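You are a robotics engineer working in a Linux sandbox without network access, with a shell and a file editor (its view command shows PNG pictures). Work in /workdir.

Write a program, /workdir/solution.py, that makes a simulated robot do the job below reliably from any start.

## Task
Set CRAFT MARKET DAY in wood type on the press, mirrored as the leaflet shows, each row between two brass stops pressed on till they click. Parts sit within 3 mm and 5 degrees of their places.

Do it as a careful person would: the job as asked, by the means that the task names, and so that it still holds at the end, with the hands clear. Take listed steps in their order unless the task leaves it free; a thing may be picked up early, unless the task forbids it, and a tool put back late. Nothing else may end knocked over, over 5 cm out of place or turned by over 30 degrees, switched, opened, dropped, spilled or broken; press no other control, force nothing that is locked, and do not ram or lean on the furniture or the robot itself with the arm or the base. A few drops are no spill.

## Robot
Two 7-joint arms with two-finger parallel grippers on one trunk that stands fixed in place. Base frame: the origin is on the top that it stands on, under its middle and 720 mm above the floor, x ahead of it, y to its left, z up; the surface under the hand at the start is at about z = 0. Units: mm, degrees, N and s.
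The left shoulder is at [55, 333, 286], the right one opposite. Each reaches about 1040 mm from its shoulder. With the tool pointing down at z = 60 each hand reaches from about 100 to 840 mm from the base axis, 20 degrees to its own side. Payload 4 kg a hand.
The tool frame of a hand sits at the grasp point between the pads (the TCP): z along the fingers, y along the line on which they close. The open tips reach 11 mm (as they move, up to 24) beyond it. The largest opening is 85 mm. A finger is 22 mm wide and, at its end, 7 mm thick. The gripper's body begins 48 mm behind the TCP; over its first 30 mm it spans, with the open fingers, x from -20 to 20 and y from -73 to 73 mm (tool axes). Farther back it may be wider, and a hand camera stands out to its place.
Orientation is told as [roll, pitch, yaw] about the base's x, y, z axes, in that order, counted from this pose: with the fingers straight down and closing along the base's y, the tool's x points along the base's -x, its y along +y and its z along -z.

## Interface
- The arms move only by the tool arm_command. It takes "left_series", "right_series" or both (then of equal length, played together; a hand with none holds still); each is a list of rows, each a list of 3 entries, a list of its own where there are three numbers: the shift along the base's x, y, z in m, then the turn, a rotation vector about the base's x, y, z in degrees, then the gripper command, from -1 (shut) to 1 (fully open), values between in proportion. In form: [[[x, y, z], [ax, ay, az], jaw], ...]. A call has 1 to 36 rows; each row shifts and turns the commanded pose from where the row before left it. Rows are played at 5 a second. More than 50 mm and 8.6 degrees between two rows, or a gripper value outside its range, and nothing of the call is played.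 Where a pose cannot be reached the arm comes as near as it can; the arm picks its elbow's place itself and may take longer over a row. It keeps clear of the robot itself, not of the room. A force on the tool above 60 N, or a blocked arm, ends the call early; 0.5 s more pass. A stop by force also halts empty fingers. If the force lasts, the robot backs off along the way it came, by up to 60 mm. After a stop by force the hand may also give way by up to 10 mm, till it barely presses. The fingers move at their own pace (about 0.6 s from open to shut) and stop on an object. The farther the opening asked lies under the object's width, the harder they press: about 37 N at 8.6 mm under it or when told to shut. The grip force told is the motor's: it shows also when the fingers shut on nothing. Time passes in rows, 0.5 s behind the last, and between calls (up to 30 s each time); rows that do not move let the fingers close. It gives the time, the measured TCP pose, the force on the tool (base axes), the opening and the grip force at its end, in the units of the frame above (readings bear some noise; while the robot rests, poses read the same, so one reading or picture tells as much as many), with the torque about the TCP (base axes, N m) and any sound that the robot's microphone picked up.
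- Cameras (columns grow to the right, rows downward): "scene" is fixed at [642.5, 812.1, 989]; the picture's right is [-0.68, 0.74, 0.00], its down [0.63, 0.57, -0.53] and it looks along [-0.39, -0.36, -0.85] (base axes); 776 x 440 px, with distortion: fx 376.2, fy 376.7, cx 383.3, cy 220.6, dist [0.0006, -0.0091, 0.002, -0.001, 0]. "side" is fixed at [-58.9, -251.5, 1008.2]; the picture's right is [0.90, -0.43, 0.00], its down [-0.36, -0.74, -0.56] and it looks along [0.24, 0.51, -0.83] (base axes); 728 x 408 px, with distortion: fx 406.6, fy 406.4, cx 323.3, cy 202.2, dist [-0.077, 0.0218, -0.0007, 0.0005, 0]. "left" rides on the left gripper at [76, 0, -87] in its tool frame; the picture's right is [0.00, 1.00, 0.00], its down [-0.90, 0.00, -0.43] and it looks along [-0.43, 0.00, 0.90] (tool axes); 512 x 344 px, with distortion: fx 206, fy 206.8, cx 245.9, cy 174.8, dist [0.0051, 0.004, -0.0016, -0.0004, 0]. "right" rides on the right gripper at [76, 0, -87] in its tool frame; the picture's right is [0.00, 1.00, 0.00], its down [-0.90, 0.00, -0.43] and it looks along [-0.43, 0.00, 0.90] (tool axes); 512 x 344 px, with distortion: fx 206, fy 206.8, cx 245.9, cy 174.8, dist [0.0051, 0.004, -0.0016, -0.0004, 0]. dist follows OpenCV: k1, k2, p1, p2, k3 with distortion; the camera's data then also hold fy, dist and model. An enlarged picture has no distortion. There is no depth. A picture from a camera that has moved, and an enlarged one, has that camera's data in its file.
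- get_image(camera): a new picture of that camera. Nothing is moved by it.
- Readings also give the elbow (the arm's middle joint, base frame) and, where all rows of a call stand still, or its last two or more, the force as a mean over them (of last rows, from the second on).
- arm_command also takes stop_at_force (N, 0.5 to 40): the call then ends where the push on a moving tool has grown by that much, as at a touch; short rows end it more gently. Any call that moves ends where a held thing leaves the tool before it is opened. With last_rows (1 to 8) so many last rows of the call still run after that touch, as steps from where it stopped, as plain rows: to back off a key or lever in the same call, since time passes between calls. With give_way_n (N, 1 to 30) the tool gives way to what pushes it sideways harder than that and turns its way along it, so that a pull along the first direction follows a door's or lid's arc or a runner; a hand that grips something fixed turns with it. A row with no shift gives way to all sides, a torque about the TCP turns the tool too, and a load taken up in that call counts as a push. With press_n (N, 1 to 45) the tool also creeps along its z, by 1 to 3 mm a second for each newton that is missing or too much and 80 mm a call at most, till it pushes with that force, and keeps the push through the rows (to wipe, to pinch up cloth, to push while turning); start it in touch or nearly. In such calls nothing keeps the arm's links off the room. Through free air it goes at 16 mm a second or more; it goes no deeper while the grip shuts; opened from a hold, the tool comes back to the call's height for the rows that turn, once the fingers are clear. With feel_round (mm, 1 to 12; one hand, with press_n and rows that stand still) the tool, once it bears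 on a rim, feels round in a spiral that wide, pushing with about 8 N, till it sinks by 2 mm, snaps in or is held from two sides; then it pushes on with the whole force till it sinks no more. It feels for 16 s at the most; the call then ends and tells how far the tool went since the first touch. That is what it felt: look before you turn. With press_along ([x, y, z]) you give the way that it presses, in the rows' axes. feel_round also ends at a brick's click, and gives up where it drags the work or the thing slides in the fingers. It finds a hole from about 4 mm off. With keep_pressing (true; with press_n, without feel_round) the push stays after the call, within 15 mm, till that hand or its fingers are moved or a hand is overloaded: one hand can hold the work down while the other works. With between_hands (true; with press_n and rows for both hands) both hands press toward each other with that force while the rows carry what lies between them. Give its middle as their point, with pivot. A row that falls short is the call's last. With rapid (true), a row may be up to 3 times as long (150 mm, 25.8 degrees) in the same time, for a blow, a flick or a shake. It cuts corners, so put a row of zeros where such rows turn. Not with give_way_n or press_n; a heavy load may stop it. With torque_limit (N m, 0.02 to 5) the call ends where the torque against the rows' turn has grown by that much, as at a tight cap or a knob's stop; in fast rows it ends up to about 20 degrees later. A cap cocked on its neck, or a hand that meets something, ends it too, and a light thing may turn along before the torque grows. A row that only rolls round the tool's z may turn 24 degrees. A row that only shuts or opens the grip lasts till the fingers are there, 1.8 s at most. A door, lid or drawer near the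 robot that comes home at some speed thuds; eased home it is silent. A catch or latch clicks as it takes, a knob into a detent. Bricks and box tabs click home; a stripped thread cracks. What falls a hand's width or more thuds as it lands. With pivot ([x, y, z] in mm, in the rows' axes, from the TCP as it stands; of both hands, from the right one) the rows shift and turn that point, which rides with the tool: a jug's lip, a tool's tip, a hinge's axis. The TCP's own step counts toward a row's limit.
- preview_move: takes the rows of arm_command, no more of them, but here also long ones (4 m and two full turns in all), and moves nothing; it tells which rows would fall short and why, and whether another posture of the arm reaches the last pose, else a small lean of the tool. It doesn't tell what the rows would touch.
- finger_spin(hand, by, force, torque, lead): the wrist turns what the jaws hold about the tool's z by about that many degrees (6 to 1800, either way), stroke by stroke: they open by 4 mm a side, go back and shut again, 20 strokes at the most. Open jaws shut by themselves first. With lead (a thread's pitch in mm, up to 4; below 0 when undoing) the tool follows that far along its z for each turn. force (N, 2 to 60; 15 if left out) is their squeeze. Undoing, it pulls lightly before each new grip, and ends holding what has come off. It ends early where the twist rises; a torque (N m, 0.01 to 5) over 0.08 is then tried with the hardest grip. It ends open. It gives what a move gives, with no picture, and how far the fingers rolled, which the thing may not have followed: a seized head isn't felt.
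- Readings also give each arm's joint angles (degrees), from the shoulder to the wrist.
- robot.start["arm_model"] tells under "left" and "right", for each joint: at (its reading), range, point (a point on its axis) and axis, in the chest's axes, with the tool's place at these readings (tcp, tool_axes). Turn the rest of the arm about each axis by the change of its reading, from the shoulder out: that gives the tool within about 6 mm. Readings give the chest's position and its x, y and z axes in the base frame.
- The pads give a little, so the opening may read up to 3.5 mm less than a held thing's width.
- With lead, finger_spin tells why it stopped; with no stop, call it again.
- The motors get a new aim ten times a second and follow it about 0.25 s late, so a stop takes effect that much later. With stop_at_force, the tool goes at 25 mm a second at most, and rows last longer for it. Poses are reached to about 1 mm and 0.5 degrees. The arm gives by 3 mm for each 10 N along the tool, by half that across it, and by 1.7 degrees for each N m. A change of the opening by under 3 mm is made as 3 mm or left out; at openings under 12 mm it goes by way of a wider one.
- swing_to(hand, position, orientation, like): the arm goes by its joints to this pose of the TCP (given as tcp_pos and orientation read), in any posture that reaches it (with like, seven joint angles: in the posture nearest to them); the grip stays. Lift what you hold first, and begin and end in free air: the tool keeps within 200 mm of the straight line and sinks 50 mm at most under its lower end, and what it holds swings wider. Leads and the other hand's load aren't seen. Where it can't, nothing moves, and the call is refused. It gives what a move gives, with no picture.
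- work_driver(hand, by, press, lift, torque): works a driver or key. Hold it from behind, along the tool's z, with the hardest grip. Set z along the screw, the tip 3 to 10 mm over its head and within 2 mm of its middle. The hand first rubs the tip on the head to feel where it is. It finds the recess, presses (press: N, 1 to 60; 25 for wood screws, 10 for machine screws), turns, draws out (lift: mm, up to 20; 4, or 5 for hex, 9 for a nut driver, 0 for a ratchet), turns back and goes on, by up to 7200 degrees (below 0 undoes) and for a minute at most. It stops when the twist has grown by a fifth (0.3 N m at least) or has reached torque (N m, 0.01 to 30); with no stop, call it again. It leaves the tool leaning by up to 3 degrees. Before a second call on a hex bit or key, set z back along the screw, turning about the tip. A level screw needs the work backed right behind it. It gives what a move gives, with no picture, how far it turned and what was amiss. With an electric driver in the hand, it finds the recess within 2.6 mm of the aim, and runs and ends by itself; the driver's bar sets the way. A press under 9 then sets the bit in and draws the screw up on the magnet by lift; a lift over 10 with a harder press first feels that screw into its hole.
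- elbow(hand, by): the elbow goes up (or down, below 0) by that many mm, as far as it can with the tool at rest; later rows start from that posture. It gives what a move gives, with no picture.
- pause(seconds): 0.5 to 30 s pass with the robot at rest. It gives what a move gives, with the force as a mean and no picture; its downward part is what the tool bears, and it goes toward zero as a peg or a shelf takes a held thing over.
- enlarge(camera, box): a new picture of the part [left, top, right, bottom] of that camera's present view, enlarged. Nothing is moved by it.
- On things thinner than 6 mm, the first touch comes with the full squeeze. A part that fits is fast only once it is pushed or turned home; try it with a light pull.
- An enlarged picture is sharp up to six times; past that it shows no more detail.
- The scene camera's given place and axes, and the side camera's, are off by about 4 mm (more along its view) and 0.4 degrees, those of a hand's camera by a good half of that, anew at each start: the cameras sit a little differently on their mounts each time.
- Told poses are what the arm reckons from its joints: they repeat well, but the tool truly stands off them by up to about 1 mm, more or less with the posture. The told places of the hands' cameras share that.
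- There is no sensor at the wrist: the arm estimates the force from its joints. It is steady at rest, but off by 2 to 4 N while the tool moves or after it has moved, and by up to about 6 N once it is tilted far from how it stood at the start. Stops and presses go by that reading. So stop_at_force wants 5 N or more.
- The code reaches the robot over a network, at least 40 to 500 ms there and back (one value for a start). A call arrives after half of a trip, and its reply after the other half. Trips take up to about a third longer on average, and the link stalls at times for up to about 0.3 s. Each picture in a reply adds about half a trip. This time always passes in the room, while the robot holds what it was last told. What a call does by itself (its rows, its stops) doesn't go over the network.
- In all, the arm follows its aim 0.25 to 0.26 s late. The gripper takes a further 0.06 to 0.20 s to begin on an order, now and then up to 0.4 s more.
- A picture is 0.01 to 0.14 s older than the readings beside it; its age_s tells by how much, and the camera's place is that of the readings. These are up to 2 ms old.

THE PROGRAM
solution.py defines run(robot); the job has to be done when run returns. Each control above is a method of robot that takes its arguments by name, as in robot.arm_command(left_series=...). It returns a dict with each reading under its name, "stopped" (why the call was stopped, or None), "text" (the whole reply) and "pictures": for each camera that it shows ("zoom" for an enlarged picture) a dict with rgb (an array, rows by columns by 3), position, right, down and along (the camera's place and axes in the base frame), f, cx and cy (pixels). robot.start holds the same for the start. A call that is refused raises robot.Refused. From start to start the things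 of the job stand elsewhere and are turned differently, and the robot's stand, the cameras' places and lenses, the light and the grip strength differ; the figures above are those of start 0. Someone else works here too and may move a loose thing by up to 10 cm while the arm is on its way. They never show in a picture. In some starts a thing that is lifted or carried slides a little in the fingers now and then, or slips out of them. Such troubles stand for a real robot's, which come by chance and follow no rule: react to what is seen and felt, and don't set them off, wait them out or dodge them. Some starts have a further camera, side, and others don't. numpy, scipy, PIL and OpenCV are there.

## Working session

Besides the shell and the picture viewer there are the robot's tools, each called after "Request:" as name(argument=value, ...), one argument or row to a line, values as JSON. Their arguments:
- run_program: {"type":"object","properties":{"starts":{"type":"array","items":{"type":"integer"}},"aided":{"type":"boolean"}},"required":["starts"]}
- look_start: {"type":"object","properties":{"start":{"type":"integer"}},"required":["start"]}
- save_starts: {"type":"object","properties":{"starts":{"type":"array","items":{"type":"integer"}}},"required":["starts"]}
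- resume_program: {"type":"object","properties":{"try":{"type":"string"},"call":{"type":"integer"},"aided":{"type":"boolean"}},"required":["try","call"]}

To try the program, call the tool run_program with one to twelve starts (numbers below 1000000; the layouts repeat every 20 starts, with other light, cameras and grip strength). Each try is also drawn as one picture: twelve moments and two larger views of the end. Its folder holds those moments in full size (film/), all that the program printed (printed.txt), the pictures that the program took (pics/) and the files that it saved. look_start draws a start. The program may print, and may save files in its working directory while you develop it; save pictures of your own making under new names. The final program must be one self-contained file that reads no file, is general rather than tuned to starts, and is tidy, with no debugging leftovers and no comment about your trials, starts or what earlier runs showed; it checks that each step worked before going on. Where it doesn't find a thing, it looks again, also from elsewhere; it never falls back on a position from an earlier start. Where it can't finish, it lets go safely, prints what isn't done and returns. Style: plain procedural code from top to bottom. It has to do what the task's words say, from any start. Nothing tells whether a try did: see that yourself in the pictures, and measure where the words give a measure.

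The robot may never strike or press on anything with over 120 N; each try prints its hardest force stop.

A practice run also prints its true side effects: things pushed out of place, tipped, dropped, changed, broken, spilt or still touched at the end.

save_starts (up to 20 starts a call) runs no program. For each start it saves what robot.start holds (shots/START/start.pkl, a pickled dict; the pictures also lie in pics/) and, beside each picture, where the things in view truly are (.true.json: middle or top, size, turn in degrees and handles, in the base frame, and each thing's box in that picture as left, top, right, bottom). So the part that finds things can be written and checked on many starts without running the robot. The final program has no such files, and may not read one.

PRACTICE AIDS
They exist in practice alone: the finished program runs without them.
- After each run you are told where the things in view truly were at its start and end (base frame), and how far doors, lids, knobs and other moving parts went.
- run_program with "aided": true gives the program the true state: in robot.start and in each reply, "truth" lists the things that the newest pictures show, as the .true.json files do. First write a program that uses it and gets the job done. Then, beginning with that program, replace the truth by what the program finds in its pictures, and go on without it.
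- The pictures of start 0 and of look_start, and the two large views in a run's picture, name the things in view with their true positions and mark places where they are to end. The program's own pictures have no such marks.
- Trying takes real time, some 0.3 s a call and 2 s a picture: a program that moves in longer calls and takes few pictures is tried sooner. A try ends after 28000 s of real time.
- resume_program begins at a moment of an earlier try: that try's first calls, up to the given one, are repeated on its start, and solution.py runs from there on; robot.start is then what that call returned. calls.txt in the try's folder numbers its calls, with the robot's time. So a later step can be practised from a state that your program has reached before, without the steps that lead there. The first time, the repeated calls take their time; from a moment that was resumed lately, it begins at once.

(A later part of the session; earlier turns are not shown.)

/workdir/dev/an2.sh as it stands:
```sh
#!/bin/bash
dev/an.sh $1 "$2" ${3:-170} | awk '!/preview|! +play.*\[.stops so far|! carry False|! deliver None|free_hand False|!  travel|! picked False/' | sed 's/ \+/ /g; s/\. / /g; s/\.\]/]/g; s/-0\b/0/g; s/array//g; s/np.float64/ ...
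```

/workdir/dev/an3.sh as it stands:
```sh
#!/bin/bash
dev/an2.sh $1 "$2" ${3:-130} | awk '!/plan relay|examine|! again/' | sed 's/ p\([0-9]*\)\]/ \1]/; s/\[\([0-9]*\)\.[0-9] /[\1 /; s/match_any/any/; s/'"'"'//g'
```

```bash
cd /workdir && wc -l src/*.py && cat build.sh && dev/an3.sh 024 78 | head -120
```

```text
   201 src/s1_base.py
   225 src/s2_fit.py
   210 src/s3_find.py
   125 src/s3b_any.py
   292 src/s4_plan.py
   103 src/s5_move.py
   111 src/s6_prep.py
   187 src/s7_track.py
   194 src/s8_grip.py
   292 src/s9_hand.py
   133 src/sa_main.py
  2073 total
#!/bin/bash
cd /workdir; cat src/s*.py "$@" > solution.py; python3 -m py_compile solution.py && wc -l solution.py
== runs/024_start78
 # right stop of CRAFT
[198 20] !DROP stop [146 84 102 0 -17 0]
[429 32] !any [stop] [533 209 22] [29, 30, 31] None
[504 37] !any [stop] [537 295 22] [34, 35, 36] None
[676 43] !any [stop] [539 377 22] [40, 41, 42] None
 # right stop of MARKET
[885 54] !DROP stop [122 -11 104 0 28 0]
[917 58] !any [stop, stop] [88 -15 22] [55, 56, 57] (stop, ([262.2, 23.3, 28.7]), 91, 0.79)
[1101 73] !any [stop] [537 203 22] [70, 71, 72] None
[1187 78] !stray stop [81 -12 29 122 -38 124] lean 91 low 18.6
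[1246 80] !stray stop [-6 -200 10 -3 90 3] lean 90 low 0.1
 # C of CRAFT
[1451 94] !DROP C [9 54 103 0 -5 0]
[1491 98] !any [stop, C] [28 47 22] [95, 96, 97] (C, ([319.8, -40.6, 33.9]), 6, 0.97)
[1491 98] !stray C [30 51 23 6 -2 41] lean 6 low 19.6
 # R of CRAFT
[1633 108] !DROP R [56 59 101 0 19 0]
[1671 112] !any [stop, R] [-4 78 22] [109, 110, 111] (R, ([358 , -60.3, 36.7]), 179, 0.89)
[1671 112] !stray R [-8 70 48 28 178 1] lean 179 low 24.3
[1704 113] !stray R [-90 -194 16 24 88 -24] lean 90 low 0.0
 # A of CRAFT
[1861 124] !DROP A [-49 57 105 0 -35 0]
[1903 128] !any [stop, A] [-12 38 22] [125, 126, 127] (A, ([361.3, -27 , 31.1]), 1, 0.96)
[1903 128] !stray A [-11 37 20 0 0 -4] lean 1 low 19.7
 # T of CRAFT
[2115 143] !DROP T [-206 -65 101 17 26 0]
[2137 147] !any [stop, T] [-265 -71 22] [144, 145, 146] (T, ([616 , 88 , 14.4]), 90, 0.94)
[2137 147] !stray T [-256 -80 14 -118 17 119] lean 90 low 0.2
[2151 148] ! doubt T
[2172 152] !any [stop, T] [-295 -115 22] [149, 150, 151] (T, ([646.6, 135.2, 14.4]), 90, 0.93)
[2172 152] !stray T [-287 -127 14 -12 -89 -13] lean 90 low 0.3
[2204 153] !stray T [-234 -50 14 -47 -81 -47] lean 90 low 0.0
 # M of MARKET
[2365 165] !DROP M [144 -38 107 0 -19 0]
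[2409 169] !any [stop, M] [84 -39 22] [166, 167, 168] (M, ([266.6, 44 , 31.2]), 178, 0.85)
[2409 169] !stray M [83 -35 42 3 179 3] lean 178 low 17.8
[2449 170] !stray M [-6 -210 25 30 110 110] lean 90 low 0.0
 # A of MARKET
[2618 181] !DROP A [122 -52 109 0 36 0]
[2655 185] !any [stop, A] [99 -59 22] [182, 183, 184] (A, ([247.2, 66 , 34.4]), 7, 0.93)
[2655 185] !stray A [102 -58 23 -7 0 9] lean 7 low 20.1
 # left stop of DAY
[3347 251] !any [stop] [230 -347 22] [248, 249, 250] None
[3511 262] !any [stop] [533 205 22] [259, 260, 261] None
[3676 274] !plan None stop
[3682 274] END
```

```bash
cd /workdir && cat src/s1_base.py src/s2_fit.py
```

```text
"""Sets CRAFT MARKET DAY in wood type on the press, each row between two brass stops.

Lengths are in mm and angles in degrees; a pose is a 4 x 4 matrix. In the press's frame x runs to
the right and y toward the roller, from the table under the middle of the middle bar. A part's frame
lies in the middle of its underside, and a letter's y points to the top of its glyph.
"""
import collections
import functools
import itertools
import math
from types import SimpleNamespace as Record

import cv2
import numpy as np
from scipy.optimize import least_squares
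from scipy.sparse.csgraph import dijkstra
from scipy.spatial import cKDTree
from scipy.spatial.transform import Rotation

# ---------------------------------------------------------------- the things of the job

ROWS = (("CRAFT", 72.0), ("MARKET", 0.0), ("DAY", -72.0))
STOP = "stop"
WIDTH = dict(F=25, E=27, T=29, C=31, R=33, D=35, K=37, A=39, Y=41, M=46, stop=20)
LENGTH, SHOULDER, TYPE_HEIGHT, STOP_HEIGHT = 50.8, 20.3, 23.3, 14.0
BED, BAR_TOP, STOP_SEAT, PIN_TOP, PLAY = 20.0, 24.0, 24.6, 33.0, 0.4
LEAFLET_LEAN = 25.5
# Outlines of the mirrored glyphs as seen from above; a second outline is a hole.
GLYPHS = {
    "C": [[(-7.3, 23), (-13.5, 16.9), (-13.5, 8.4), (-5.4, 8.4), (-5.4, 15.2), (5.4, 15.2), (5.4, -15.2),
           (-5.4, -15.2), (-5.4, -8.4), (-13.5, -8.4), (-13.5, -16.9), (-7.3, -23), (7.3, -23),
           (13.5, -16.9), (13.5, 16.9), (7.3, 23)]],
    "R": [[(-8.3, 23), (-14.5, 16.9), (-14.5, 1.6), (-8.4, -4.5), (-5, -4.5), (-14.4, -23), (-5.6, -23),
           (4.3, -4.5), (6.4, -4.5), (6.4, -23), (14.5, -23), (14.5, 23)],
          [(6.4, 15.2), (6.4, 3.2), (-6.3, 3.2), (-6.3, 15.2)]],
    "A": [[(-5.3, 23), (-17.5, -23), (-9, -23), (-6.2, -14), (6.2, -14), (9, -23), (17.5, -23), (5.3, 23)],
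          [(0, 9.4), (4.3, -6.6), (-4.3, -6.6)]],
    "F": [[(-10.4, 23), (-10.4, 15.2), (2.4, 15.2), (2.4, 3.9), (-7.4, 3.9), (-7.4, -3.9), (2.4, -3.9),
           (2.4, -23), (10.5, -23), (10.5, 23)]],
    "T": [[(12.5, 23), (-12.5, 23), (-12.5, 15.5), (-4.2, 15.5), (-4.2, -23), (4.2, -23), (4.2, 15.5),
           (12.5, 15.5)]],
    "M": [[(-21, 23), (-21, -23), (-12.9, -23), (-12.9, 9.7), (-3.8, -13.7), (3.8, -13.7), (12.9, 9.7),
           (12.9, -23), (21, -23), (21, 23), (10, 23), (0, -3), (-10, 23)]],
    "K": [[(-16.2, 23), (-2.9, 2), (-16.4, -23), (-6.6, -23), (3, -6.5), (8.4, -6.5), (8.4, -23), (16.5, -23),
           (16.5, 23), (8.4, 23), (8.4, 3.6), (6.8, 3.6), (-6.3, 23)]],
    "E": [[(-11.5, 23), (-11.5, 15.2), (3.4, 15.2), (3.4, 3.9), (-8.2, 3.9), (-8.2, -3.9), (3.4, -3.9),
           (3.4, -15.2), (-11.5, -15.2), (-11.5, -23), (11.5, -23), (11.5, 23)]],
    "D": [[(-9.4, 23), (-15.5, 16.9), (-15.5, -16.9), (-9.4, -23), (15.5, -23), (15.5, 23)],
          [(-7.4, 15.2), (7.4, 15.2), (7.4, -15.2), (-7.4, -15.2)]],
    "Y": [[(18.5, 23), (9.9, 23), (0, 5.8), (-9.9, 23), (-18.5, 23), (-4.6, -3), (-4.6, -23), (4.6, -23),
           (4.6, -3)]],
}
# A row fills the room between its two stops, which gives the places of the pins.
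PINS = [(side * (sum(WIDTH[c] + PLAY for c in word) + PLAY + WIDTH[STOP]) / 2, y)
        for side in (1, -1) for word, y in ROWS]


class Trouble(Exception):
    """A step did not work out."""


# ---------------------------------------------------------------- poses

DOWN = np.diag([-1.0, 1.0, -1.0, 1.0])
inv = np.linalg.inv
norm = np.linalg.norm


def shift(x=0.0, y=0.0, z=0.0):
    pose = np.eye(4)
    pose[:3, 3] = x, y, z
    return pose


def turn(x=0.0, y=0.0, z=0.0):
    pose = np.eye(4)
    pose[:3, :3] = cv2.Rodrigues(np.radians([x, y, z]))[0]
    return pose


def nudge(six):
    return shift(*six[:3]) @ turn(*six[3:])


def six_of(pose):
    return np.r_[pose[:3, 3], Rotation.from_matrix(pose[:3, :3]).as_rotvec(degrees=True)]


def apply(pose, points):
    return np.asarray(points, float) @ pose[:3, :3].T + pose[:3, 3]


def apart(a, b):
    """The level distance between two poses."""
    return norm((a - b)[:2, 3])


def yaw_of(pose):
    return math.degrees(math.atan2(pose[1, 0], pose[0, 0]))


def lean_of(pose):
    return math.degrees(math.acos(np.clip(pose[2, 2], -1, 1)))


def wrap(angle):
    return (angle + 180) % 360 - 180


def corners(xs, ys, zs):
    return np.array(list(itertools.product(xs, ys, zs)), float)


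def ring(radius, z, count=32):
    a = np.linspace(0, 2 * np.pi, count, endpoint=False)
    return np.c_[radius * np.cos(a), radius * np.sin(a), np.full(count, z)]


def body_of(kind):
    """The corners of a part's body."""
    if kind == STOP:
        return np.vstack([ring(10, 0.4), ring(10, STOP_HEIGHT - 0.8), ring(9.2, STOP_HEIGHT)])
    return corners((-WIDTH[kind] / 2, WIDTH[kind] / 2), (-LENGTH / 2, LENGTH / 2), (0, SHOULDER))


def hull_of(kind):
    """The corners of a part with its glyph."""
    face = [] if kind == STOP else [(x, y, TYPE_HEIGHT) for x, y in GLYPHS[kind][0]]
    return np.array([*body_of(kind), *face])


def middle_of(kind):
    return shift(z=(STOP_HEIGHT if kind == STOP else TYPE_HEIGHT - 1) / 2)


def lowest(kind, pose):
    return apply(pose, hull_of(kind))[:, 2].min()


# The turns that bring a part from face up onto each of its sides.
SIDES = ((0, 0, 0), (0, 90, 0), (0, -90, 0), (90, 0, 0), (-90, 0, 0), (0, 180, 0))


def resting(kind, turned):
    """The pose of a part that is turned in this way and rests on the origin."""
    pose = turned @ inv(middle_of(kind))
    return shift(z=-round(lowest(kind, pose))) @ pose


# ---------------------------------------------------------------- the shape of the robot

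HANDS = ("left", "right")
CAMERA = shift(76, 0, -87) @ turn(y=-25.4) @ turn(z=90)
UPPER_ARM, FOREARM, HAND_LENGTH = 421.0, 314.0, 310.0
SHORTEST, LONGEST = 243.0, 733.0


def tip_of(opening):
    """How far the fingertips reach beyond the TCP."""
    return 0.96 * math.sqrt(57.15 ** 2 - (opening / 2 - 5) ** 2) - 30.4


def gripper_prisms(opening):
    """The gripper as prisms along the tool's x: half length, outline in y and z, spacing of test points."""
    y, tip = opening / 2, tip_of(opening)
    knuckle = (61 + 0.12 * opening, -62 - 0.25 * opening)
    finger = [(11, [(y, tip), (y + 7.5, tip), (y + 7.5, tip - 38), (y, tip - 38)], 5),
              (9, [(y + 7, tip - 5), (y + 14, tip - 12), (y + 14, tip - 40), (y + 7, tip - 40)], 8),
              (14, [(y + 3, tip - 35), (y + 17, tip - 35), (y + 32, tip - 46), (y + 32, tip - 58), (y, tip - 52)], 9),
              (20, [(y - 2, tip - 46), (y + 12, tip - 50), (22, -80), (6, -76)], 15),
              (14, [(y + 20, tip - 56), (y + 32, tip - 56), knuckle, (34, -92), (26, -80)], 15)]
    other = [(half, [(-a, b) for a, b in outline], step) for half, outline, step in finger]
    return finger + other + [(21, [(-32, -66), (32, -66), (38, -95), (-38, -95)], 15)]


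def gripper_blocks(opening):
    return [np.array([(x, y, z) for x in (-half, half) for y, z in outline])
            for half, outline, _ in gripper_prisms(opening)]


def balls(points, radius=0.0):
    return np.c_[points, np.full(len(points), radius)]


@functools.lru_cache(maxsize=None)
def hand_shape(opening):
    """The hand as groups of balls (x, y, z, radius) in the tool's frame."""
    groups = []
    for half, outline, step in gripper_prisms(opening):
        rim = np.vstack([np.linspace(a, b, math.ceil(math.dist(a, b) / step), endpoint=False)
                         for a, b in zip(outline, outline[1:] + outline[:1])])
        points = [(x, y, z) for x in np.linspace(-half, half, math.ceil(2 * half / step) + 1) for y, z in rim]
        groups.append(balls(points, 0.0 if step < 9 else 2.0))
    camera = balls(corners((70, 88), (-12, 0, 12), (-105, -88)), 16)
    plug = balls(corners((-46,), (-12, 0, 12), (-130, -115, -100)), 12)
    fin = balls(corners((40, 58), (-28, 0, 28), (-162,)), 28)
    body = balls(corners((0,), (0,), np.arange(-115, -300, -22)), 48)
    return (np.vstack(groups[0:2] + groups[5:7]), np.vstack(groups[2:5] + groups[7:]),
            np.vstack([camera, plug, fin, body, balls([(0, 0, -HAND_LENGTH)], 72)]))


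# ---------------------------------------------------------------- fitting outlines to pictures

# Colour weights that are higher on the inner side of an edge than on its outer side.
BRIGHT, WARM, BRASS, YELLOW, RED, NOT_YELLOW, EITHER = range(7)
CONTRASTS = np.array([(0.33, 0.33, 0.33), (1, 0, -1), (0.7, 0.1, -0.8), (0.5, 0.5, -1), (1, -1, 0),
                      (-0.15, -1, 0.8), (0.33, 0.33, 0.33)], np.float32)


def picture_from(shot, mount=np.eye(4), balance=1.0):
    told = np.eye(4)
    told[:3] = np.stack([shot["right"], shot["down"], shot["along"], shot["position"]], axis=1)
    told[:3, :3] = Rotation.from_matrix(told[:3, :3]).as_matrix()
    rgb = np.asarray(shot["rgb"], np.float32) * np.float32(balance)
    return Record(rgb=rgb, told=told, pose=told @ mount, dist=shot.get("dist"),
                  focal=np.array([shot["f"], shot.get("fy", shot["f"])]),
                  centre=np.array([shot["cx"], shot["cy"]]), free=np.ones(rgb.shape[:2], np.uint8))


def project(pic, points):
    """Pixels of points in the base frame; those far outside the view land far outside the picture."""
    local = apply(inv(pic.pose), points)
    xy = np.clip(local[..., :2] / np.maximum(local[..., 2:], 1.0), -20, 20)
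    if pic.dist is not None:
        k1, k2, p1, p2, k3 = pic.dist
        x, y = xy[..., 0], xy[..., 1]
        r = np.minimum(x * x + y * y, 2.5)
        xy = xy * (1 + k1 * r + k2 * r * r + k3 * r ** 3)[..., None] + np.stack(
            [2 * p1 * x * y + p2 * (r + 2 * x * x), p1 * (r + 2 * y * y) + 2 * p2 * x * y], axis=-1)
    return xy * pic.focal + pic.centre


def sample(image, pixels, border=cv2.BORDER_REPLICATE):
    return cv2.remap(image, pixels.astype(np.float32), None, cv2.INTER_LINEAR, borderMode=border)


def cover(pic, blocks, grow=2):
    """A copy of the picture in which what lies behind these convex blocks counts as unseen."""
    hidden = np.zeros_like(pic.free)
    for block in blocks:
        if apply(inv(pic.pose), block)[:, 2].max() > 1:
            cv2.fillConvexPoly(hidden, cv2.convexHull(np.int32(np.round(project(pic, block)))), 1)
    hidden = cv2.dilate(hidden, np.ones((2 * grow + 1, 2 * grow + 1), np.uint8))
    return Record(**{**vars(pic), "free": pic.free & (1 - hidden)})


def edges_round(points, contrast):
    """Edges are rows of start, end and contrast; the inner side lies to the left."""
    points = np.asarray(points, float)
    return np.c_[points, np.roll(points, -1, axis=0), np.full(len(points), contrast)]


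def silhouette(pic, pose, body, contrast):
    hull = cv2.convexHull(np.float32(project(pic, apply(pose, body))), clockwise=True, returnPoints=False)
    return edges_round(body[hull[:, 0]], contrast)


def glyph_edges(kind, eye):
    edges = []
    for outline in GLYPHS[kind]:
        face = edges_round(np.c_[outline, np.full(len(outline), TYPE_HEIGHT)], NOT_YELLOW)
        wall_seen = np.cross(face[:, 3:6] - face[:, :3], eye - face[:, :3])[:, 2] < 0
        face[wall_seen, 2] = face[wall_seen, 5] = SHOULDER
        edges.append(face)
    return edges


def part_edges(kind, stop_contrast=BRASS):
    """The outline of a part, and what is seen on its top."""
    def edges_of(pic, pose):
        eye = apply(inv(pose), pic.pose[:3, 3])
        if kind == STOP:
            end = ring(9.2, STOP_HEIGHT) if eye[2] > STOP_HEIGHT / 2 else ring(9.6, 0)
            return np.vstack([silhouette(pic, pose, body_of(kind), stop_contrast), edges_round(end, EITHER)])
        if eye[2] < TYPE_HEIGHT:
            return silhouette(pic, pose, hull_of(kind), WARM)
        return np.vstack([silhouette(pic, pose, body_of(kind), WARM)] + glyph_edges(kind, eye))
    return edges_of


def stop_outline(pic, pose):
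    return silhouette(pic, pose, body_of(STOP), BRASS)


def stray_edges(kind):
    """The edges of a part that may lie on any side: for a letter, those of all its faces that are in sight."""
    x, y = WIDTH[kind] / 2, LENGTH / 2
    flank = [(-y, 0), (-4.5, 0), (-4.5, 5), (4.5, 5), (4.5, 0), (y, 0), (y, SHOULDER), (-y, SHOULDER)]

    def edges_of(pic, pose):
        eye, faces, glyph = apply(inv(pose), pic.pose[:3, 3]), [], []
        for side in (-1, 1):
            if side * eye[0] > x:
                faces.append([(side * x, *corner) for corner in flank])
            if side * eye[1] > y:
                faces.append([(-x, side * y, 0), (x, side * y, 0), (x, side * y, SHOULDER), (-x, side * y, SHOULDER)])
            if eye[2] < 0:
                faces.append([(-x, side * 4.5, 0), (x, side * 4.5, 0), (x, side * y, 0), (-x, side * y, 0)])
        # Seen at a flat angle, the glyph hides the far edges of the top.
        if eye[2] - TYPE_HEIGHT > 0.6 * norm(eye) or not faces:
            faces.append([(-x, -y, SHOULDER), (x, -y, SHOULDER), (x, y, SHOULDER), (-x, y, SHOULDER)])
            glyph = glyph_edges(kind, eye)
        edges = np.vstack([edges_round(face, EITHER) for face in faces])
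        _, once = np.unique(edges[:, :3] + edges[:, 3:6], axis=0, return_index=True)
        return np.vstack([edges[once]] + glyph)
    return stop_outline if kind == STOP else edges_of


def edges_at(place, edges_of):
    """The edges of something that lies at this place in the frame that is fitted."""
    def moved(pic, pose):
        own = edges_of(pic, pose @ place)
        return np.c_[apply(place, own[:, :3]), apply(place, own[:, 3:6]), own[:, 6]]
    return moved


def press_edges(parts=()):
    """The edges of the bars, the pins and the red mark, or of the parts (kind, pose on the press) that hide them."""
    def edges_of(pic, pose):
        pin = np.vstack([ring(3, BAR_TOP, 12), ring(3, PIN_TOP - 1, 12), ring(2, PIN_TOP, 12)])
        edges = [edges_round([(-40, -111, BED), (40, -111, BED), (40, -104, BED), (-40, -104, BED)], RED)]
        edges += [silhouette(pic, pose, pin + (x, y, 0), YELLOW) for x, y in PINS
                  if all(apart(place, shift(x, y)) > 8 for _, place in parts)]
        for _, y in ROWS:
            taken = sorted(place[0, 3] + side * (WIDTH[kind] / 2 + 6) for kind, place in parts for side in (-1, 1)
                           if abs(place[1, 3] - y) < 20)
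            for x0, x1 in [(-148, taken[0]), (taken[-1], 148)] if taken else [(-148, 148)]:
                bar = np.c_[(x0, x1, x1, x0), y + 3.4 * np.array((-1, -1, 1, 1)), np.full(4, BAR_TOP - 0.3)]
                edges.append(edges_round(bar, BRIGHT)[::2])
        for kind, place in parts:
            own = edges_at(place, part_edges(kind))(pic, pose)
            edges.append(own[own[:, 6] != WARM])
        return np.vstack(edges)
    return edges_of


def edge_profiles(pic, pose, edges, reach):
    """For points along the edges: the contrast across the edge, and how the six motions move them."""
    ends = project(pic, apply(pose, edges[:, :6].reshape(-1, 2, 3)))
    counts = np.clip(norm(ends[:, 1] - ends[:, 0], axis=1) / 5, 1, 60).astype(int)
    along = np.concatenate([(np.arange(n) + 0.5) / n for n in counts])[:, None]
    edges = np.repeat(edges, counts, axis=0)
    points = edges[:, :3] + along * (edges[:, 3:6] - edges[:, :3])
    pixels = project(pic, apply(pose, points))
    tangent = project(pic, apply(pose, points + 0.01 * (edges[:, 3:6] - edges[:, :3]))) - pixels
    seen = sample(pic.free, pixels[None], cv2.BORDER_CONSTANT)[0] > 0
    if seen.sum() < 8:
        return None
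    points, pixels, tangent, contrast = points[seen], pixels[seen], tangent[seen], edges[seen, 6].astype(int)
    tangent /= norm(tangent, axis=1, keepdims=True) + 1e-9
    outward = np.c_[-tangent[:, 1], tangent[:, 0]]
    steps = np.arange(-2 * reach - 3, 2 * reach + 4)[None, :, None] / 2
    line = pixels[:, None] + steps * outward[:, None]
    colour = sum(sample(pic.rgb, line + s * tangent[:, None]) for s in (-1.2, 0, 1.2)) / 3
    # Brass mirrors light and dark things, so only its hue counts.
    colour[contrast == BRASS] *= 130 / (colour[contrast == BRASS].mean(2, keepdims=True) + 15)
    light = cv2.blur(colour.mean(2), (15, 1))[:, 3:-3]
    change = (colour[:, :-6] + colour[:, 1:-5] + colour[:, 2:-4] - colour[:, 4:-2] - colour[:, 5:-1] - colour[:, 6:]) / 3
    drop = np.einsum("nsc,nc->ns", change, CONTRASTS[contrast])
    drop[contrast == EITHER] = np.sqrt(np.mean(change[contrast == EITHER] ** 2, axis=2))
    drop *= np.clip(130 / (light + 15), 0.9, 2.6)
    motions = [((project(pic, apply(pose @ nudge(0.01 * unit), points)) - pixels) * outward).sum(1) / 0.01
               for unit in np.eye(6)]
    return drop, np.stack(motions, axis=1)


def all_profiles(pics, pose, edges_of, reach):
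    found = [edge_profiles(pic, pose, edges_of(pic, pose), reach) for pic in pics]
    return [np.concatenate(arrays) for arrays in zip(*filter(None, found))]


def fit(pics, pose, edges_of, spread, search=()):
    """Moves a pose till its edges lie on those of the pictures.

    spread tells how far each of the six motions may be off; search lists (motion, range, step) to try
    first. Gives the pose and the share of the visible edges that the pictures bear out.
    """
    first = pose
    if search:
        tries = np.zeros((1, 6))
        for motion, span, step in search:
            tries = (tries[:, None] + np.arange(-span, span + 1e-6, step)[:, None] * np.eye(6)[motion]).reshape(-1, 6)
        found = all_profiles(pics, pose, edges_of, 40)
        if not found:
            return pose, 0.0
        drop, motions = found
        coarse = max(step * np.percentile(abs(motions[:, motion]), 80) for motion, _, step in search)
        gain = cv2.dilate(np.float32(np.tanh(np.maximum(drop, 0) / 25)), np.ones((1, 2 * int(coarse) + 1)))
        index = np.clip(np.round(2 * tries @ motions.T).astype(int) + 80, 0, 160)
        pose = pose @ nudge(tries[gain[np.arange(len(gain)), index].sum(1).argmax()])
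    share = 0.0
    for reach in (6, 6, 4, 4, 3, 2, 2):
        found = all_profiles(pics, pose, edges_of, reach)
        if not found:
            return pose, 0.0
        drop, motions = found
        rows, offsets = np.arange(len(drop)), np.arange(-2 * reach, 2 * reach + 1) / 2
        best = np.clip((drop * np.exp(-0.5 * (offsets / reach) ** 2)).argmax(1), 1, len(offsets) - 2)
        before, peak, after = (drop[rows, best + k] for k in (-1, 0, 1))
        miss = offsets[best] + np.clip(0.25 * (after - before) / np.maximum(2 * peak - before - after, 1e-3), -1, 1)
        trust = np.clip((peak - 4) / 20, 0, 1)
        prior, so_far, step = np.diag(1 / np.square(spread)), six_of(inv(first) @ pose), np.zeros(6)
        for scale in (reach, reach / 2, reach / 3, reach / 3):
            weight = trust / (1 + ((miss - motions @ step) / scale) ** 2) ** 2
            step = np.linalg.solve(motions.T @ (weight[:, None] * motions) + prior,
                                   motions.T @ (weight * miss) - prior @ so_far)
        pose = pose @ nudge(step)
        near = max(1.3, 0.6 * np.median(norm(motions[:, :3], axis=1)))
        share = float(np.mean((peak > 8) & (abs(miss - motions @ step) < near)))
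    return pose, share


def fit_level(pics, kind, pose, reach, swivel):
    """Fits a part that may have moved over the surface on which it lies."""
    level = shift(*(pose @ middle_of(kind))[:3, 3])
    moved, share = fit(pics, level, edges_at(inv(level) @ pose, stray_edges(kind)), (4, 4, 0.7, 0.3, 0.3, swivel),
                       [(0, reach, 1), (1, reach, 1)])
    return moved @ inv(level) @ pose, share


def sharpness(pics, kind, pose):
    """How strongly the pictures show the edges of a part just where they should be, from 0 to 1."""
    found = all_profiles(pics, pose, stray_edges(kind), 1)
    return np.tanh(np.maximum(found[0][:, 2], 0) / 40).mean() if found else 0.0
```

```bash
cd /workdir && cat src/s3_find.py src/s3b_any.py
```

```text
# ---------------------------------------------------------------- finding things

def plan_view(pic, pose, xs, ys):
    """The picture laid onto the plane of a pose, and where that plane is in sight."""
    x, y = np.meshgrid(xs, ys)
    pixels = project(pic, apply(pose, np.stack([x, y, 0 * x], axis=-1)))
    return sample(pic.rgb, pixels), sample(pic.free, pixels, cv2.BORDER_CONSTANT) > 0


def greenness(rgb):
    """Near 1 on the bench's green top, near -1 on everything else."""
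    return np.tanh(((rgb[..., 1] - np.maximum(rgb[..., 0], rgb[..., 2])) / (rgb[..., 1] + 10) - 0.06) * 25)


def tones(rgb):
    """Brightness and two colour differences, less their local mean."""
    red, green, blue = cv2.split(np.log(np.float32(rgb) + 12))
    return cv2.merge([0.12 * (red + green + blue), green - (red + blue) / 2, 0.7 * (blue - red)])


def press_sketch():
    sketch = np.full((440, 440, 3), (75, 105, 75), np.uint8)
    steel = (205, 200, 195)
    patches = [(-172, 172, -118, 200, (45, 60, 90)), (-150, 150, -113, 112, (90, 88, 88)),
               (-165, -151, -115, 140, steel), (151, 165, -115, 140, steel),
               (-40, 40, -111, -104, (190, 60, 60)), (-150, 150, 160, 200, (50, 48, 50))]
    for x0, x1, y0, y1, colour in patches + [(-148, 148, int(y) - 4, int(y) + 4, steel) for _, y in ROWS]:
        sketch[220 + y0:220 + y1, 220 + x0:220 + x1] = colour
    return sketch


def find_press(pics):
    """The press's rough pose, and by what factor it matches better than the next best guess."""
    xs, ys = np.arange(-300, 1050, 2.5), np.arange(-950, 950, 2.5)
    size, plan = (len(xs) // 2, len(ys) // 2), 0
    for pic in pics:
        rgb, seen = plan_view(pic, shift(z=BAR_TOP), xs, ys)
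        tone = cv2.resize(tones(rgb), size, interpolation=cv2.INTER_AREA)
        seen = cv2.resize(np.float32(seen), size)
        mean = cv2.GaussianBlur(tone * seen[..., None], (0, 0), 8) / (cv2.GaussianBlur(seen, (0, 0), 8)[..., None] + 1e-3)
        plan = plan + np.clip(tone - mean, -0.3, 0.3) * seen[..., None]
    sketch, matches = press_sketch(), []
    for yaw in range(0, 360, 3):
        turned = cv2.warpAffine(sketch, cv2.getRotationMatrix2D((220, 220), -yaw, 1), (440, 440), borderValue=(75, 105, 75))
        tone = cv2.resize(tones(turned), (88, 88), interpolation=cv2.INTER_AREA)
        tone -= cv2.GaussianBlur(tone, (0, 0), 8)
        _, score, _, (i, j) = cv2.minMaxLoc(cv2.matchTemplate(plan, tone, cv2.TM_CCORR))
        matches.append((score / (tone * tone).sum(), yaw, xs[2 * i] + 219, ys[2 * j] + 219))
    score, yaw, x, y = max(matches)
    rival = max(match[0] for match in matches if abs(wrap(match[1] - yaw)) > 20)
    return shift(x, y) @ turn(z=yaw), score / max(rival, 1e-6)


def find_leaflet(pics, press):
    """The pose of the middle of the leaflet's foot, and how well the pictures agree with it."""
    greens = [np.float32(greenness(pic.rgb)) * pic.free for pic in pics]
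    best = np.array([0.0, 210.0, 0.0])
    for spans, steps, edge in (((720, 132, 24), (16, 12, 4), 14), ((24, 15, 4), (4, 3, 1), 7)):
        foot = np.linspace(-210 + edge, 210 - edge, 11)
        board = np.vstack([corners(foot, (0,), (edge,)), corners(foot[[0, -1]], (0,), (50, 100)),
                           corners(foot[::5], (0,), (150, 280))])
        points = np.vstack([apply(turn(x=-LEAFLET_LEAN), board), corners(foot, (-edge,), (0,)),
                            corners((-210 - edge, 210 + edge), (-edge, 0, edge), (0,))])
        wanted = np.r_[-np.ones(len(board)), np.ones(len(points) - len(board))]
        tries = best + corners(*(np.arange(-span, span + 1, step) for span, step in zip(spans, steps)))
        cos, sin = np.cos(np.radians(tries[:, 2:])), np.sin(np.radians(tries[:, 2:]))
        x, y, z = points.T
        spots = apply(press, np.stack([tries[:, :1] + cos * x - sin * y, tries[:, 1:2] + sin * x + cos * y, z + 0 * cos], axis=-1))
        votes = np.array([sample(green, project(pic, spots), cv2.BORDER_CONSTANT) for pic, green in zip(pics, greens)])
        # One sight of the bench behind a point outweighs sights of things that stand before it.
        green = np.where(votes > 0, 3 * votes, votes).sum(0) / (np.where(votes > 0, 3, 1) * abs(votes)).sum(0).clip(0.5)
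        scores = green @ wanted / len(wanted)
        best = tries[scores.argmax()]
    return press @ shift(*best[:2]) @ turn(z=best[2]), scores.max()


PATCH = np.arange(-37, 38, 2.0)


@functools.lru_cache(maxsize=None)
def letter_patterns():
    """For each letter at each yaw: its label, its wood as a pattern, the pattern's extent, and its block."""
    def filled(outlines, yaw):
        canvas = np.zeros((8 * len(PATCH),) * 2, np.uint8)
        turned = [np.array(outline) @ turn(z=yaw)[:2, :2].T for outline in outlines]
        cv2.fillPoly(canvas, [np.int32(np.round(4 * (outline + 38) - 0.5)) for outline in turned], 255)
        return cv2.resize(canvas, (len(PATCH),) * 2, interpolation=cv2.INTER_AREA).ravel() / np.float32(255)

    labels, patterns, extents, blocks = list(itertools.product(GLYPHS, range(0, 360, 6))), [], [], []
    for kind, yaw in labels:
        block, extent = (filled([np.array([(1, 1), (-1, 1), (-1, -1), (1, -1)]) * (WIDTH[kind] / 2 + rim, LENGTH / 2 + rim)], yaw)
                         for rim in (0, 2))
        wood = block - filled(GLYPHS[kind], yaw)
        pattern = extent * (wood - wood @ extent / extent.sum())
        patterns.append(pattern / math.sqrt(pattern @ wood))
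        extents.append(extent)
        blocks.append(block / block.sum())
    return labels, np.array(patterns).T, np.array(extents).T, np.array(blocks).T


def match_letter(pic, spot, reach=18):
    """The letter that lies face up near a spot (a level pose on what bears it), or None."""
    labels, patterns, extents, blocks = letter_patterns()
    grid = np.arange(PATCH[0] - reach, PATCH[-1] + reach + 1, 2.0)
    fine = np.repeat(grid, 2) + np.tile((-0.5, 0.5), len(grid))
    rgb, seen = plan_view(pic, spot @ shift(z=TYPE_HEIGHT - 1), fine, fine)
    rgb = cv2.resize(rgb * seen[..., None], (len(grid),) * 2, interpolation=cv2.INTER_AREA)
    # In strong light the wood turns white, so a very bright pixel counts as warm too.
    warmth = np.clip((rgb[..., 0] - np.minimum(rgb[..., 1], 230)) / 8, 0, 1)
    yellow, warm = (np.lib.stride_tricks.sliding_window_view(image, (len(PATCH),) * 2).reshape(-1, len(PATCH) ** 2)
                    for image in (-rgb @ CONTRASTS[NOT_YELLOW], warmth))
    variation = yellow ** 2 @ extents - (yellow @ extents) ** 2 / extents.sum(0)
    scores = (yellow @ patterns) / np.sqrt(np.maximum(variation, 0) + 2000) + warm @ blocks - 1
    found = []
    for column in np.argsort(-scores.max(0))[:12]:
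        (kind, yaw), index = labels[column], scores[:, column].argmax()
        if scores[index, column] > 0.3 and all(kind != other.kind or abs(wrap(yaw - other.yaw)) > 30 for other in found):
            row, col = divmod(index, reach + 1)
            pose = spot @ shift(2 * col - reach, 2 * row - reach) @ turn(z=yaw)
            pose, share = fit([pic], pose, part_edges(kind), (3, 3, 1, 0.3, 0.3, 4), [(0, 3, 1), (1, 3, 1), (5, 4, 2)])
            found.append(Record(kind=kind, yaw=yaw, pose=pose, share=share, score=scores[index, column] + share))
    best = max(found, key=lambda part: part.score, default=None)
    return best if best and best.share > 0.7 and best.score > 1.2 else None


def end_for_end(pose):
    return pose @ middle_of(STOP) @ turn(y=180) @ inv(middle_of(STOP))


def turned_like(pose, earlier):
    """Of the poses in which a stop has the same outline, the one nearest to an earlier pose."""
    pose = pose if pose[:3, 2] @ earlier[:3, 2] > 0 else end_for_end(pose)
    return pose @ turn(z=yaw_of(inv(pose) @ earlier))


def right_way_round(pics, pose):
    """A stop's pose, turned end for end if the pictures show its hole at the other end."""
    middle, votes = pose @ middle_of(STOP), 0.0
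    for pic in pics:
        eye = apply(inv(middle), pic.pose[:3, 3])
        facing = eye[2] / norm(eye)
        pixels = project(pic, apply(pose, [ring(radius, STOP_HEIGHT * (facing > 0), 24) for radius in np.arange(2, 8.1, 0.5)]))
        if abs(facing) > 0.35 and sample(pic.free, pixels, cv2.BORDER_CONSTANT).mean() > 0.9:
            colour = sample(pic.rgb, pixels)
            change = norm(colour[2:] - colour[:-2], axis=2) / (norm(colour[2:] + colour[:-2], axis=2) / 2 + 40)
            rim = np.percentile(change[:6].max(0), 35) - np.percentile(change[7:].max(0), 35)
            votes += facing * np.clip(rim - 0.08, -0.06, 0.12)
    return end_for_end(pose) if votes > 0 else pose


def sheen(pic, pose):
    """How well a picture bears out that a stop in this pose shines where it faces upward, and only there."""
    points, normals, _ = skin_of(STOP)
    points, normals = apply(pose, points), normals @ pose[:3, :3].T
    pixels = project(pic, points)[None]
    area = np.maximum(((pic.pose[:3, 3] - points) * normals).sum(1), 0) * sample(pic.free, pixels, cv2.BORDER_CONSTANT)[0]
    upward = np.tanh(10 * normals[:, 2] / norm(normals, axis=1) - 2)
    shining = np.tanh((sample(pic.rgb, pixels)[0] @ (1, -0.75, 0) - 32) / 12)
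    return area @ (upward * shining) / (area.sum() + 1)


def match_stop(pic, spot):
    """The stop that stands or lies on the bench near a spot, or None."""
    fits = [fit_level([pic], STOP, spot, 10, 0.01)]
    if fits[0][1] > 0.25:
        fits += [fit_level([pic], STOP, spot @ turn(z=yaw) @ resting(STOP, turn(y=90)), 12, 15) for yaw in range(0, 180, 30)]
    scores = [sharpness([pic], STOP, pose) + 0.3 * sheen(pic, pose) for pose, _ in fits]
    pose, share = fits[np.argmax(scores)]
    # From afar it is hard to tell that a stop lies on its side.
    if share < 0.6 or max(scores) < 0.68 or (lean_of(pose) > 45 and norm((pic.pose - pose)[:3, 3]) > 240):
        return None
    return Record(kind=STOP, pose=pose, share=share)


def share_in_sight(pic, part):
    outline = silhouette(pic, part.pose, body_of(part.kind), WARM)
    points = np.linspace(outline[:, :3], outline[:, 3:6], 4, endpoint=False)
    return sample(pic.free, project(pic, apply(part.pose, points)), cv2.BORDER_CONSTANT).mean()


def lumps(pic, bench, known):
    """Spots where something lies on the bench beside the known blocks, each with its half width, the widest first."""
    xs, ys = np.arange(-700, 701, 2.0), np.arange(-350, 461, 2.0)
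    rgb, seen = plan_view(cover(pic, known, 1), bench @ shift(z=15), xs, ys)
    something = cv2.morphologyEx(np.uint8(seen & (greenness(rgb) < 0)), cv2.MORPH_CLOSE, np.ones((2, 2)))
    depth = 2 * cv2.GaussianBlur(cv2.distanceTransform(something, cv2.DIST_L2, 5), (0, 0), 1.5)
    rows, cols = np.nonzero((depth == cv2.dilate(depth, np.ones((13, 13)))) & (depth > 4) & (depth < 36))
    cells = sorted(zip(rows, cols), key=lambda cell: -depth[cell])
    return [(bench @ shift(xs[col], ys[row]), depth[row, col]) for row, col in cells]


def find_parts(pic, bench, known):
    """The stops and the face-up letters that lie on the bench beside the known blocks."""
    parts, tried = [], []
    # Parts that touch make one lump; the second round finds what is left of it.
    for _ in range(2):
        for spot, size in lumps(pic, bench, known + [apply(part.pose, hull_of(part.kind)) for part in parts]):
            round_it = sample(pic.rgb, project(pic, apply(spot, ring(55, 10)))[None])
            if np.mean(greenness(round_it) > 0) < 0.2 or any(apart(spot, other) < 4 for other in tried):
                continue
            if any(distance(part_solid(part), spot[:3, 3]) < 6 for part in parts):
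                continue
            tried.append(spot)
            part = match_stop(pic, spot) if size < 13 else None
            part = part or (match_letter(pic, spot) if size > 8 else None)
            if part and share_in_sight(pic, part) > 0.8 and all(apart(part.pose, other.pose) > 18 for other in parts):
                parts.append(part)
    return parts


# ---------------------------------------------------------------- finding a part that lies anyhow

@functools.lru_cache(maxsize=None)
def skin_of(kind):
    """Points all over a part, their normals times their area, and their tone: 1 if light, -1 if dark."""
    if kind == STOP:
        wall = np.vstack([ring(10, z, 18) for z in (1.75, 5.25, 8.75, 12.25)])
        disc = np.vstack([ring(radius, 0, count) for radius, count in ((1.7, 4), (5, 12), (8.3, 20))])
        points = np.vstack([wall, disc, disc + (0, 0, STOP_HEIGHT)])
        normals = np.vstack([1.22 * wall * (1, 1, 0), 0 * disc + (0, 0, -8.7), 0 * disc + (0, 0, 8.7)])
        return points, normals, np.where(norm(points, axis=1) < 3, -1.0, 1.0)
    size = np.array([WIDTH[kind], LENGTH, TYPE_HEIGHT - 1])
    counts = np.round(size / 3.7).astype(int)
    points, normals = [], []
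    for axis, side in itertools.product(range(3), (-1, 1)):
        grid = [(np.arange(n) + 0.5) / n - 0.5 if k != axis else (side / 2,) for k, n in enumerate(counts)]
        points.append(apply(middle_of(kind), corners(*grid) * size))
        normals.append(np.tile(side * np.eye(3)[axis] * size.prod() / size[axis] / len(points[-1]), (len(points[-1]), 1)))
    points, normals = np.vstack(points), np.vstack(normals)
    inked = [normal[2] > 0 and sum(cv2.pointPolygonTest(np.float32(outline), (x, y), False) > 0 for outline in GLYPHS[kind]) == 1
             for (x, y, _), normal in zip(points, normals)]
    return points, normals, np.where(inked, -1.0, 1.0)


def colour_votes(pic, known):
    """For each pixel: whether it shows some part beside the known blocks, and whether that is light or dark."""
    red, green, blue = cv2.split(cv2.GaussianBlur(pic.rgb, (0, 0), 1.2))
    light = (red + green + blue) / 3 + 15
    redness, yellowness = (red - green) / light, ((red + green) / 2 - blue) / light
    warm = np.tanh(20 * np.minimum(redness + yellowness - 0.18, 0.65 - redness)) * pic.free
    tone = np.tanh(12 * (yellowness - redness - 0.06)) * np.maximum(warm, 0)
    overexposed = (np.minimum(red, green) > 228) & (pic.free > 0)
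    warm[overexposed] = tone[overexposed] = np.where(np.minimum(red, green) > blue + 14, 1, 0.25)[overexposed]
    return cv2.merge([np.where(cover(pic, known, 1).free, warm, np.minimum(warm, 0)), tone])


def likeness(views, kind, poses):
    """For each pose: the area over which the pictures (each with its votes) look like the part, less where they don't."""
    points, normals, tones_wanted = skin_of(kind)
    total = 0
    for pic, votes in views:
        local = inv(pic.pose) @ poses
        axes = local[:, :3, :3].transpose(0, 2, 1)
        places = points @ axes + local[:, None, :3, 3]
        depth = np.maximum(places[..., 2], 1)
        area = np.maximum(-(places * (normals @ axes)).sum(-1), 0) / depth ** 3 * np.median(local[:, 2, 3]) ** 2
        found = sample(votes, places[..., :2] / depth[..., None] * pic.focal + pic.centre, cv2.BORDER_CONSTANT)
        total = total + (area * (found[..., 0] + 0.6 * tones_wanted * found[..., 1])).sum(1)
    sunk = np.maximum(-(points @ poses[:, 2, :3].T + poses[:, 2, 3]).min(0), 0)
    return total / len(views) - 30 * sunk


def likeliest(views, kind, poses, spread):
    """Improves guesses of a part's pose by trial, dropping the poorer ones; gives the best."""
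    chance, middle = np.random.default_rng(0), middle_of(kind)
    for scale in 0.78 ** np.arange(9):
        count = max(700 // len(poses), 10)
        changes = chance.normal(size=(len(poses), count, 6)) * spread * scale
        changes[:, 0] = 0
        moves = np.tile(np.eye(4), (len(poses), count, 1, 1))
        moves[..., :3, :3] = Rotation.from_rotvec(changes[..., 3:].reshape(-1, 3), degrees=True).as_matrix().reshape(-1, count, 3, 3)
        moves[..., :3, 3] = changes[..., :3]
        tries = (poses @ middle)[:, None] @ moves @ inv(middle)
        scores = likeness(views, kind, tries.reshape(-1, 4, 4)).reshape(-1, count)
        order = np.argsort(-scores.max(1))[:max(len(poses) * 3 // 5, 2)]
        poses = tries[order, scores.argmax(1)[order]]
    return poses[0]


def odd_spots(pic, known, off_bench):
    """Places where something the size and colour of a part lies beside the known blocks."""
    x, y = np.meshgrid(np.arange(-450, 1000, 2.0), np.arange(-1000, 1000, 2.0))
    places = np.stack([x, y, 0 * x + 22], axis=-1)
    # White may be wood in strong light, but on the press it is mostly steel.
    warm = colour_votes(pic, known)[..., 0] > np.where(cover(pic, off_bench).free, 0.2, 0.3)
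    plan = sample(np.float32(warm), project(pic, places), cv2.BORDER_CONSTANT)
    round_it = (25 * cv2.blur(plan, (75, 75)) - 9 * cv2.blur(plan, (45, 45))) / 16
    score = 0.7 * cv2.GaussianBlur(plan, (0, 0), 3) + 0.5 * cv2.GaussianBlur(plan, (0, 0), 7) - 3 * round_it
    peaks = (score == cv2.dilate(score, np.ones((31, 31)))) & (score > 0.35)
    return list(places[peaks & (norm(places - pic.pose[:3, 3], axis=-1) < 450)])


def laid_flat(kind, pose):
    """The nearest pose in which a part rests on the bench with one of its faces."""
    middle = pose @ middle_of(kind)
    ups = np.vstack([np.eye(3), -np.eye(3)]) if kind != STOP else np.array([(0, 0, 1), (0, 0, -1), (*pose[2, :2], 0)])
    up = pose[:3, :3] @ ups[np.argmax(ups @ pose[2, :3])]
    levelled = np.eye(4)
    levelled[:3, :3] = Rotation.align_vectors([(0, 0, 1)], [up])[0].as_matrix() @ pose[:3, :3]
    return shift(*middle[:2, 3]) @ resting(kind, levelled)


def match_anyhow(pics, known, kinds, spot):
    """The part of one of these kinds that lies near a spot on any of its sides, or None."""
    views = [(pic, colour_votes(pic, known)) for pic in pics]
    places = corners(spot[0] + np.arange(-40, 41, 3), spot[1] + np.arange(-40, 41, 3), np.arange(8, 60, 3))

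    def fitted(kind, pose, flat=False):
        for _ in range(3):
            pose, share = fit_level(pics, kind, pose, 1, 5) if flat else fit(pics, pose, stray_edges(kind), (3, 3, 3, 6, 6, 6))
        return Record(kind=kind, pose=pose, share=share, range=np.inf, score=sharpness(pics, kind, pose) + 0.02 * flat)

    parts = []
    for kind in sorted(set(kinds)):
        warmth = 0
        for pic, votes in views:
            size = (6 if kind == STOP else 13) * pic.focal[0] / norm(spot - pic.pose[:3, 3])
            warmth = warmth + sample(cv2.GaussianBlur(votes[..., 0], (0, 0), size), project(pic, places)[None])[0]
        for side in SIDES[:2] if kind == STOP else SIDES:
            guesses = [shift(*places[warmth.argmax()]) @ turn(z=yaw) @ turn(*side) @ inv(middle_of(kind))
                       for yaw in range(0, 360, 15)]
            parts.append(fitted(kind, likeliest(views, kind, np.array(guesses), (3, 3, 3, 7, 7, 7))))
    likes = np.array([likeness(views, part.kind, part.pose[None])[0] for part in parts])
    best = parts[np.argmax([part.score for part in parts] + 0.3 * likes / max(100, *likes))]
    # The colours hardly tell which way round a block lies; its groove and its glyph do.
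    kind, middle = best.kind, shift(z=SHOULDER / 2)
    poses = [best.pose @ middle @ turn(*flip) @ inv(middle) for flip in 180 * np.eye(3) if kind != STOP] + [best.pose]
    parts = [fitted(kind, pose) for pose in poses]
    parts += [fitted(kind, laid_flat(kind, pose), True) for pose in poses if lowest(kind, pose) < 6]
    best = max(parts, key=lambda part: part.score)
    if kind == STOP:
        best.pose = right_way_round(pics, best.pose)
    return best if best.share > 0.5 and lowest(kind, best.pose) > -5 else None
```

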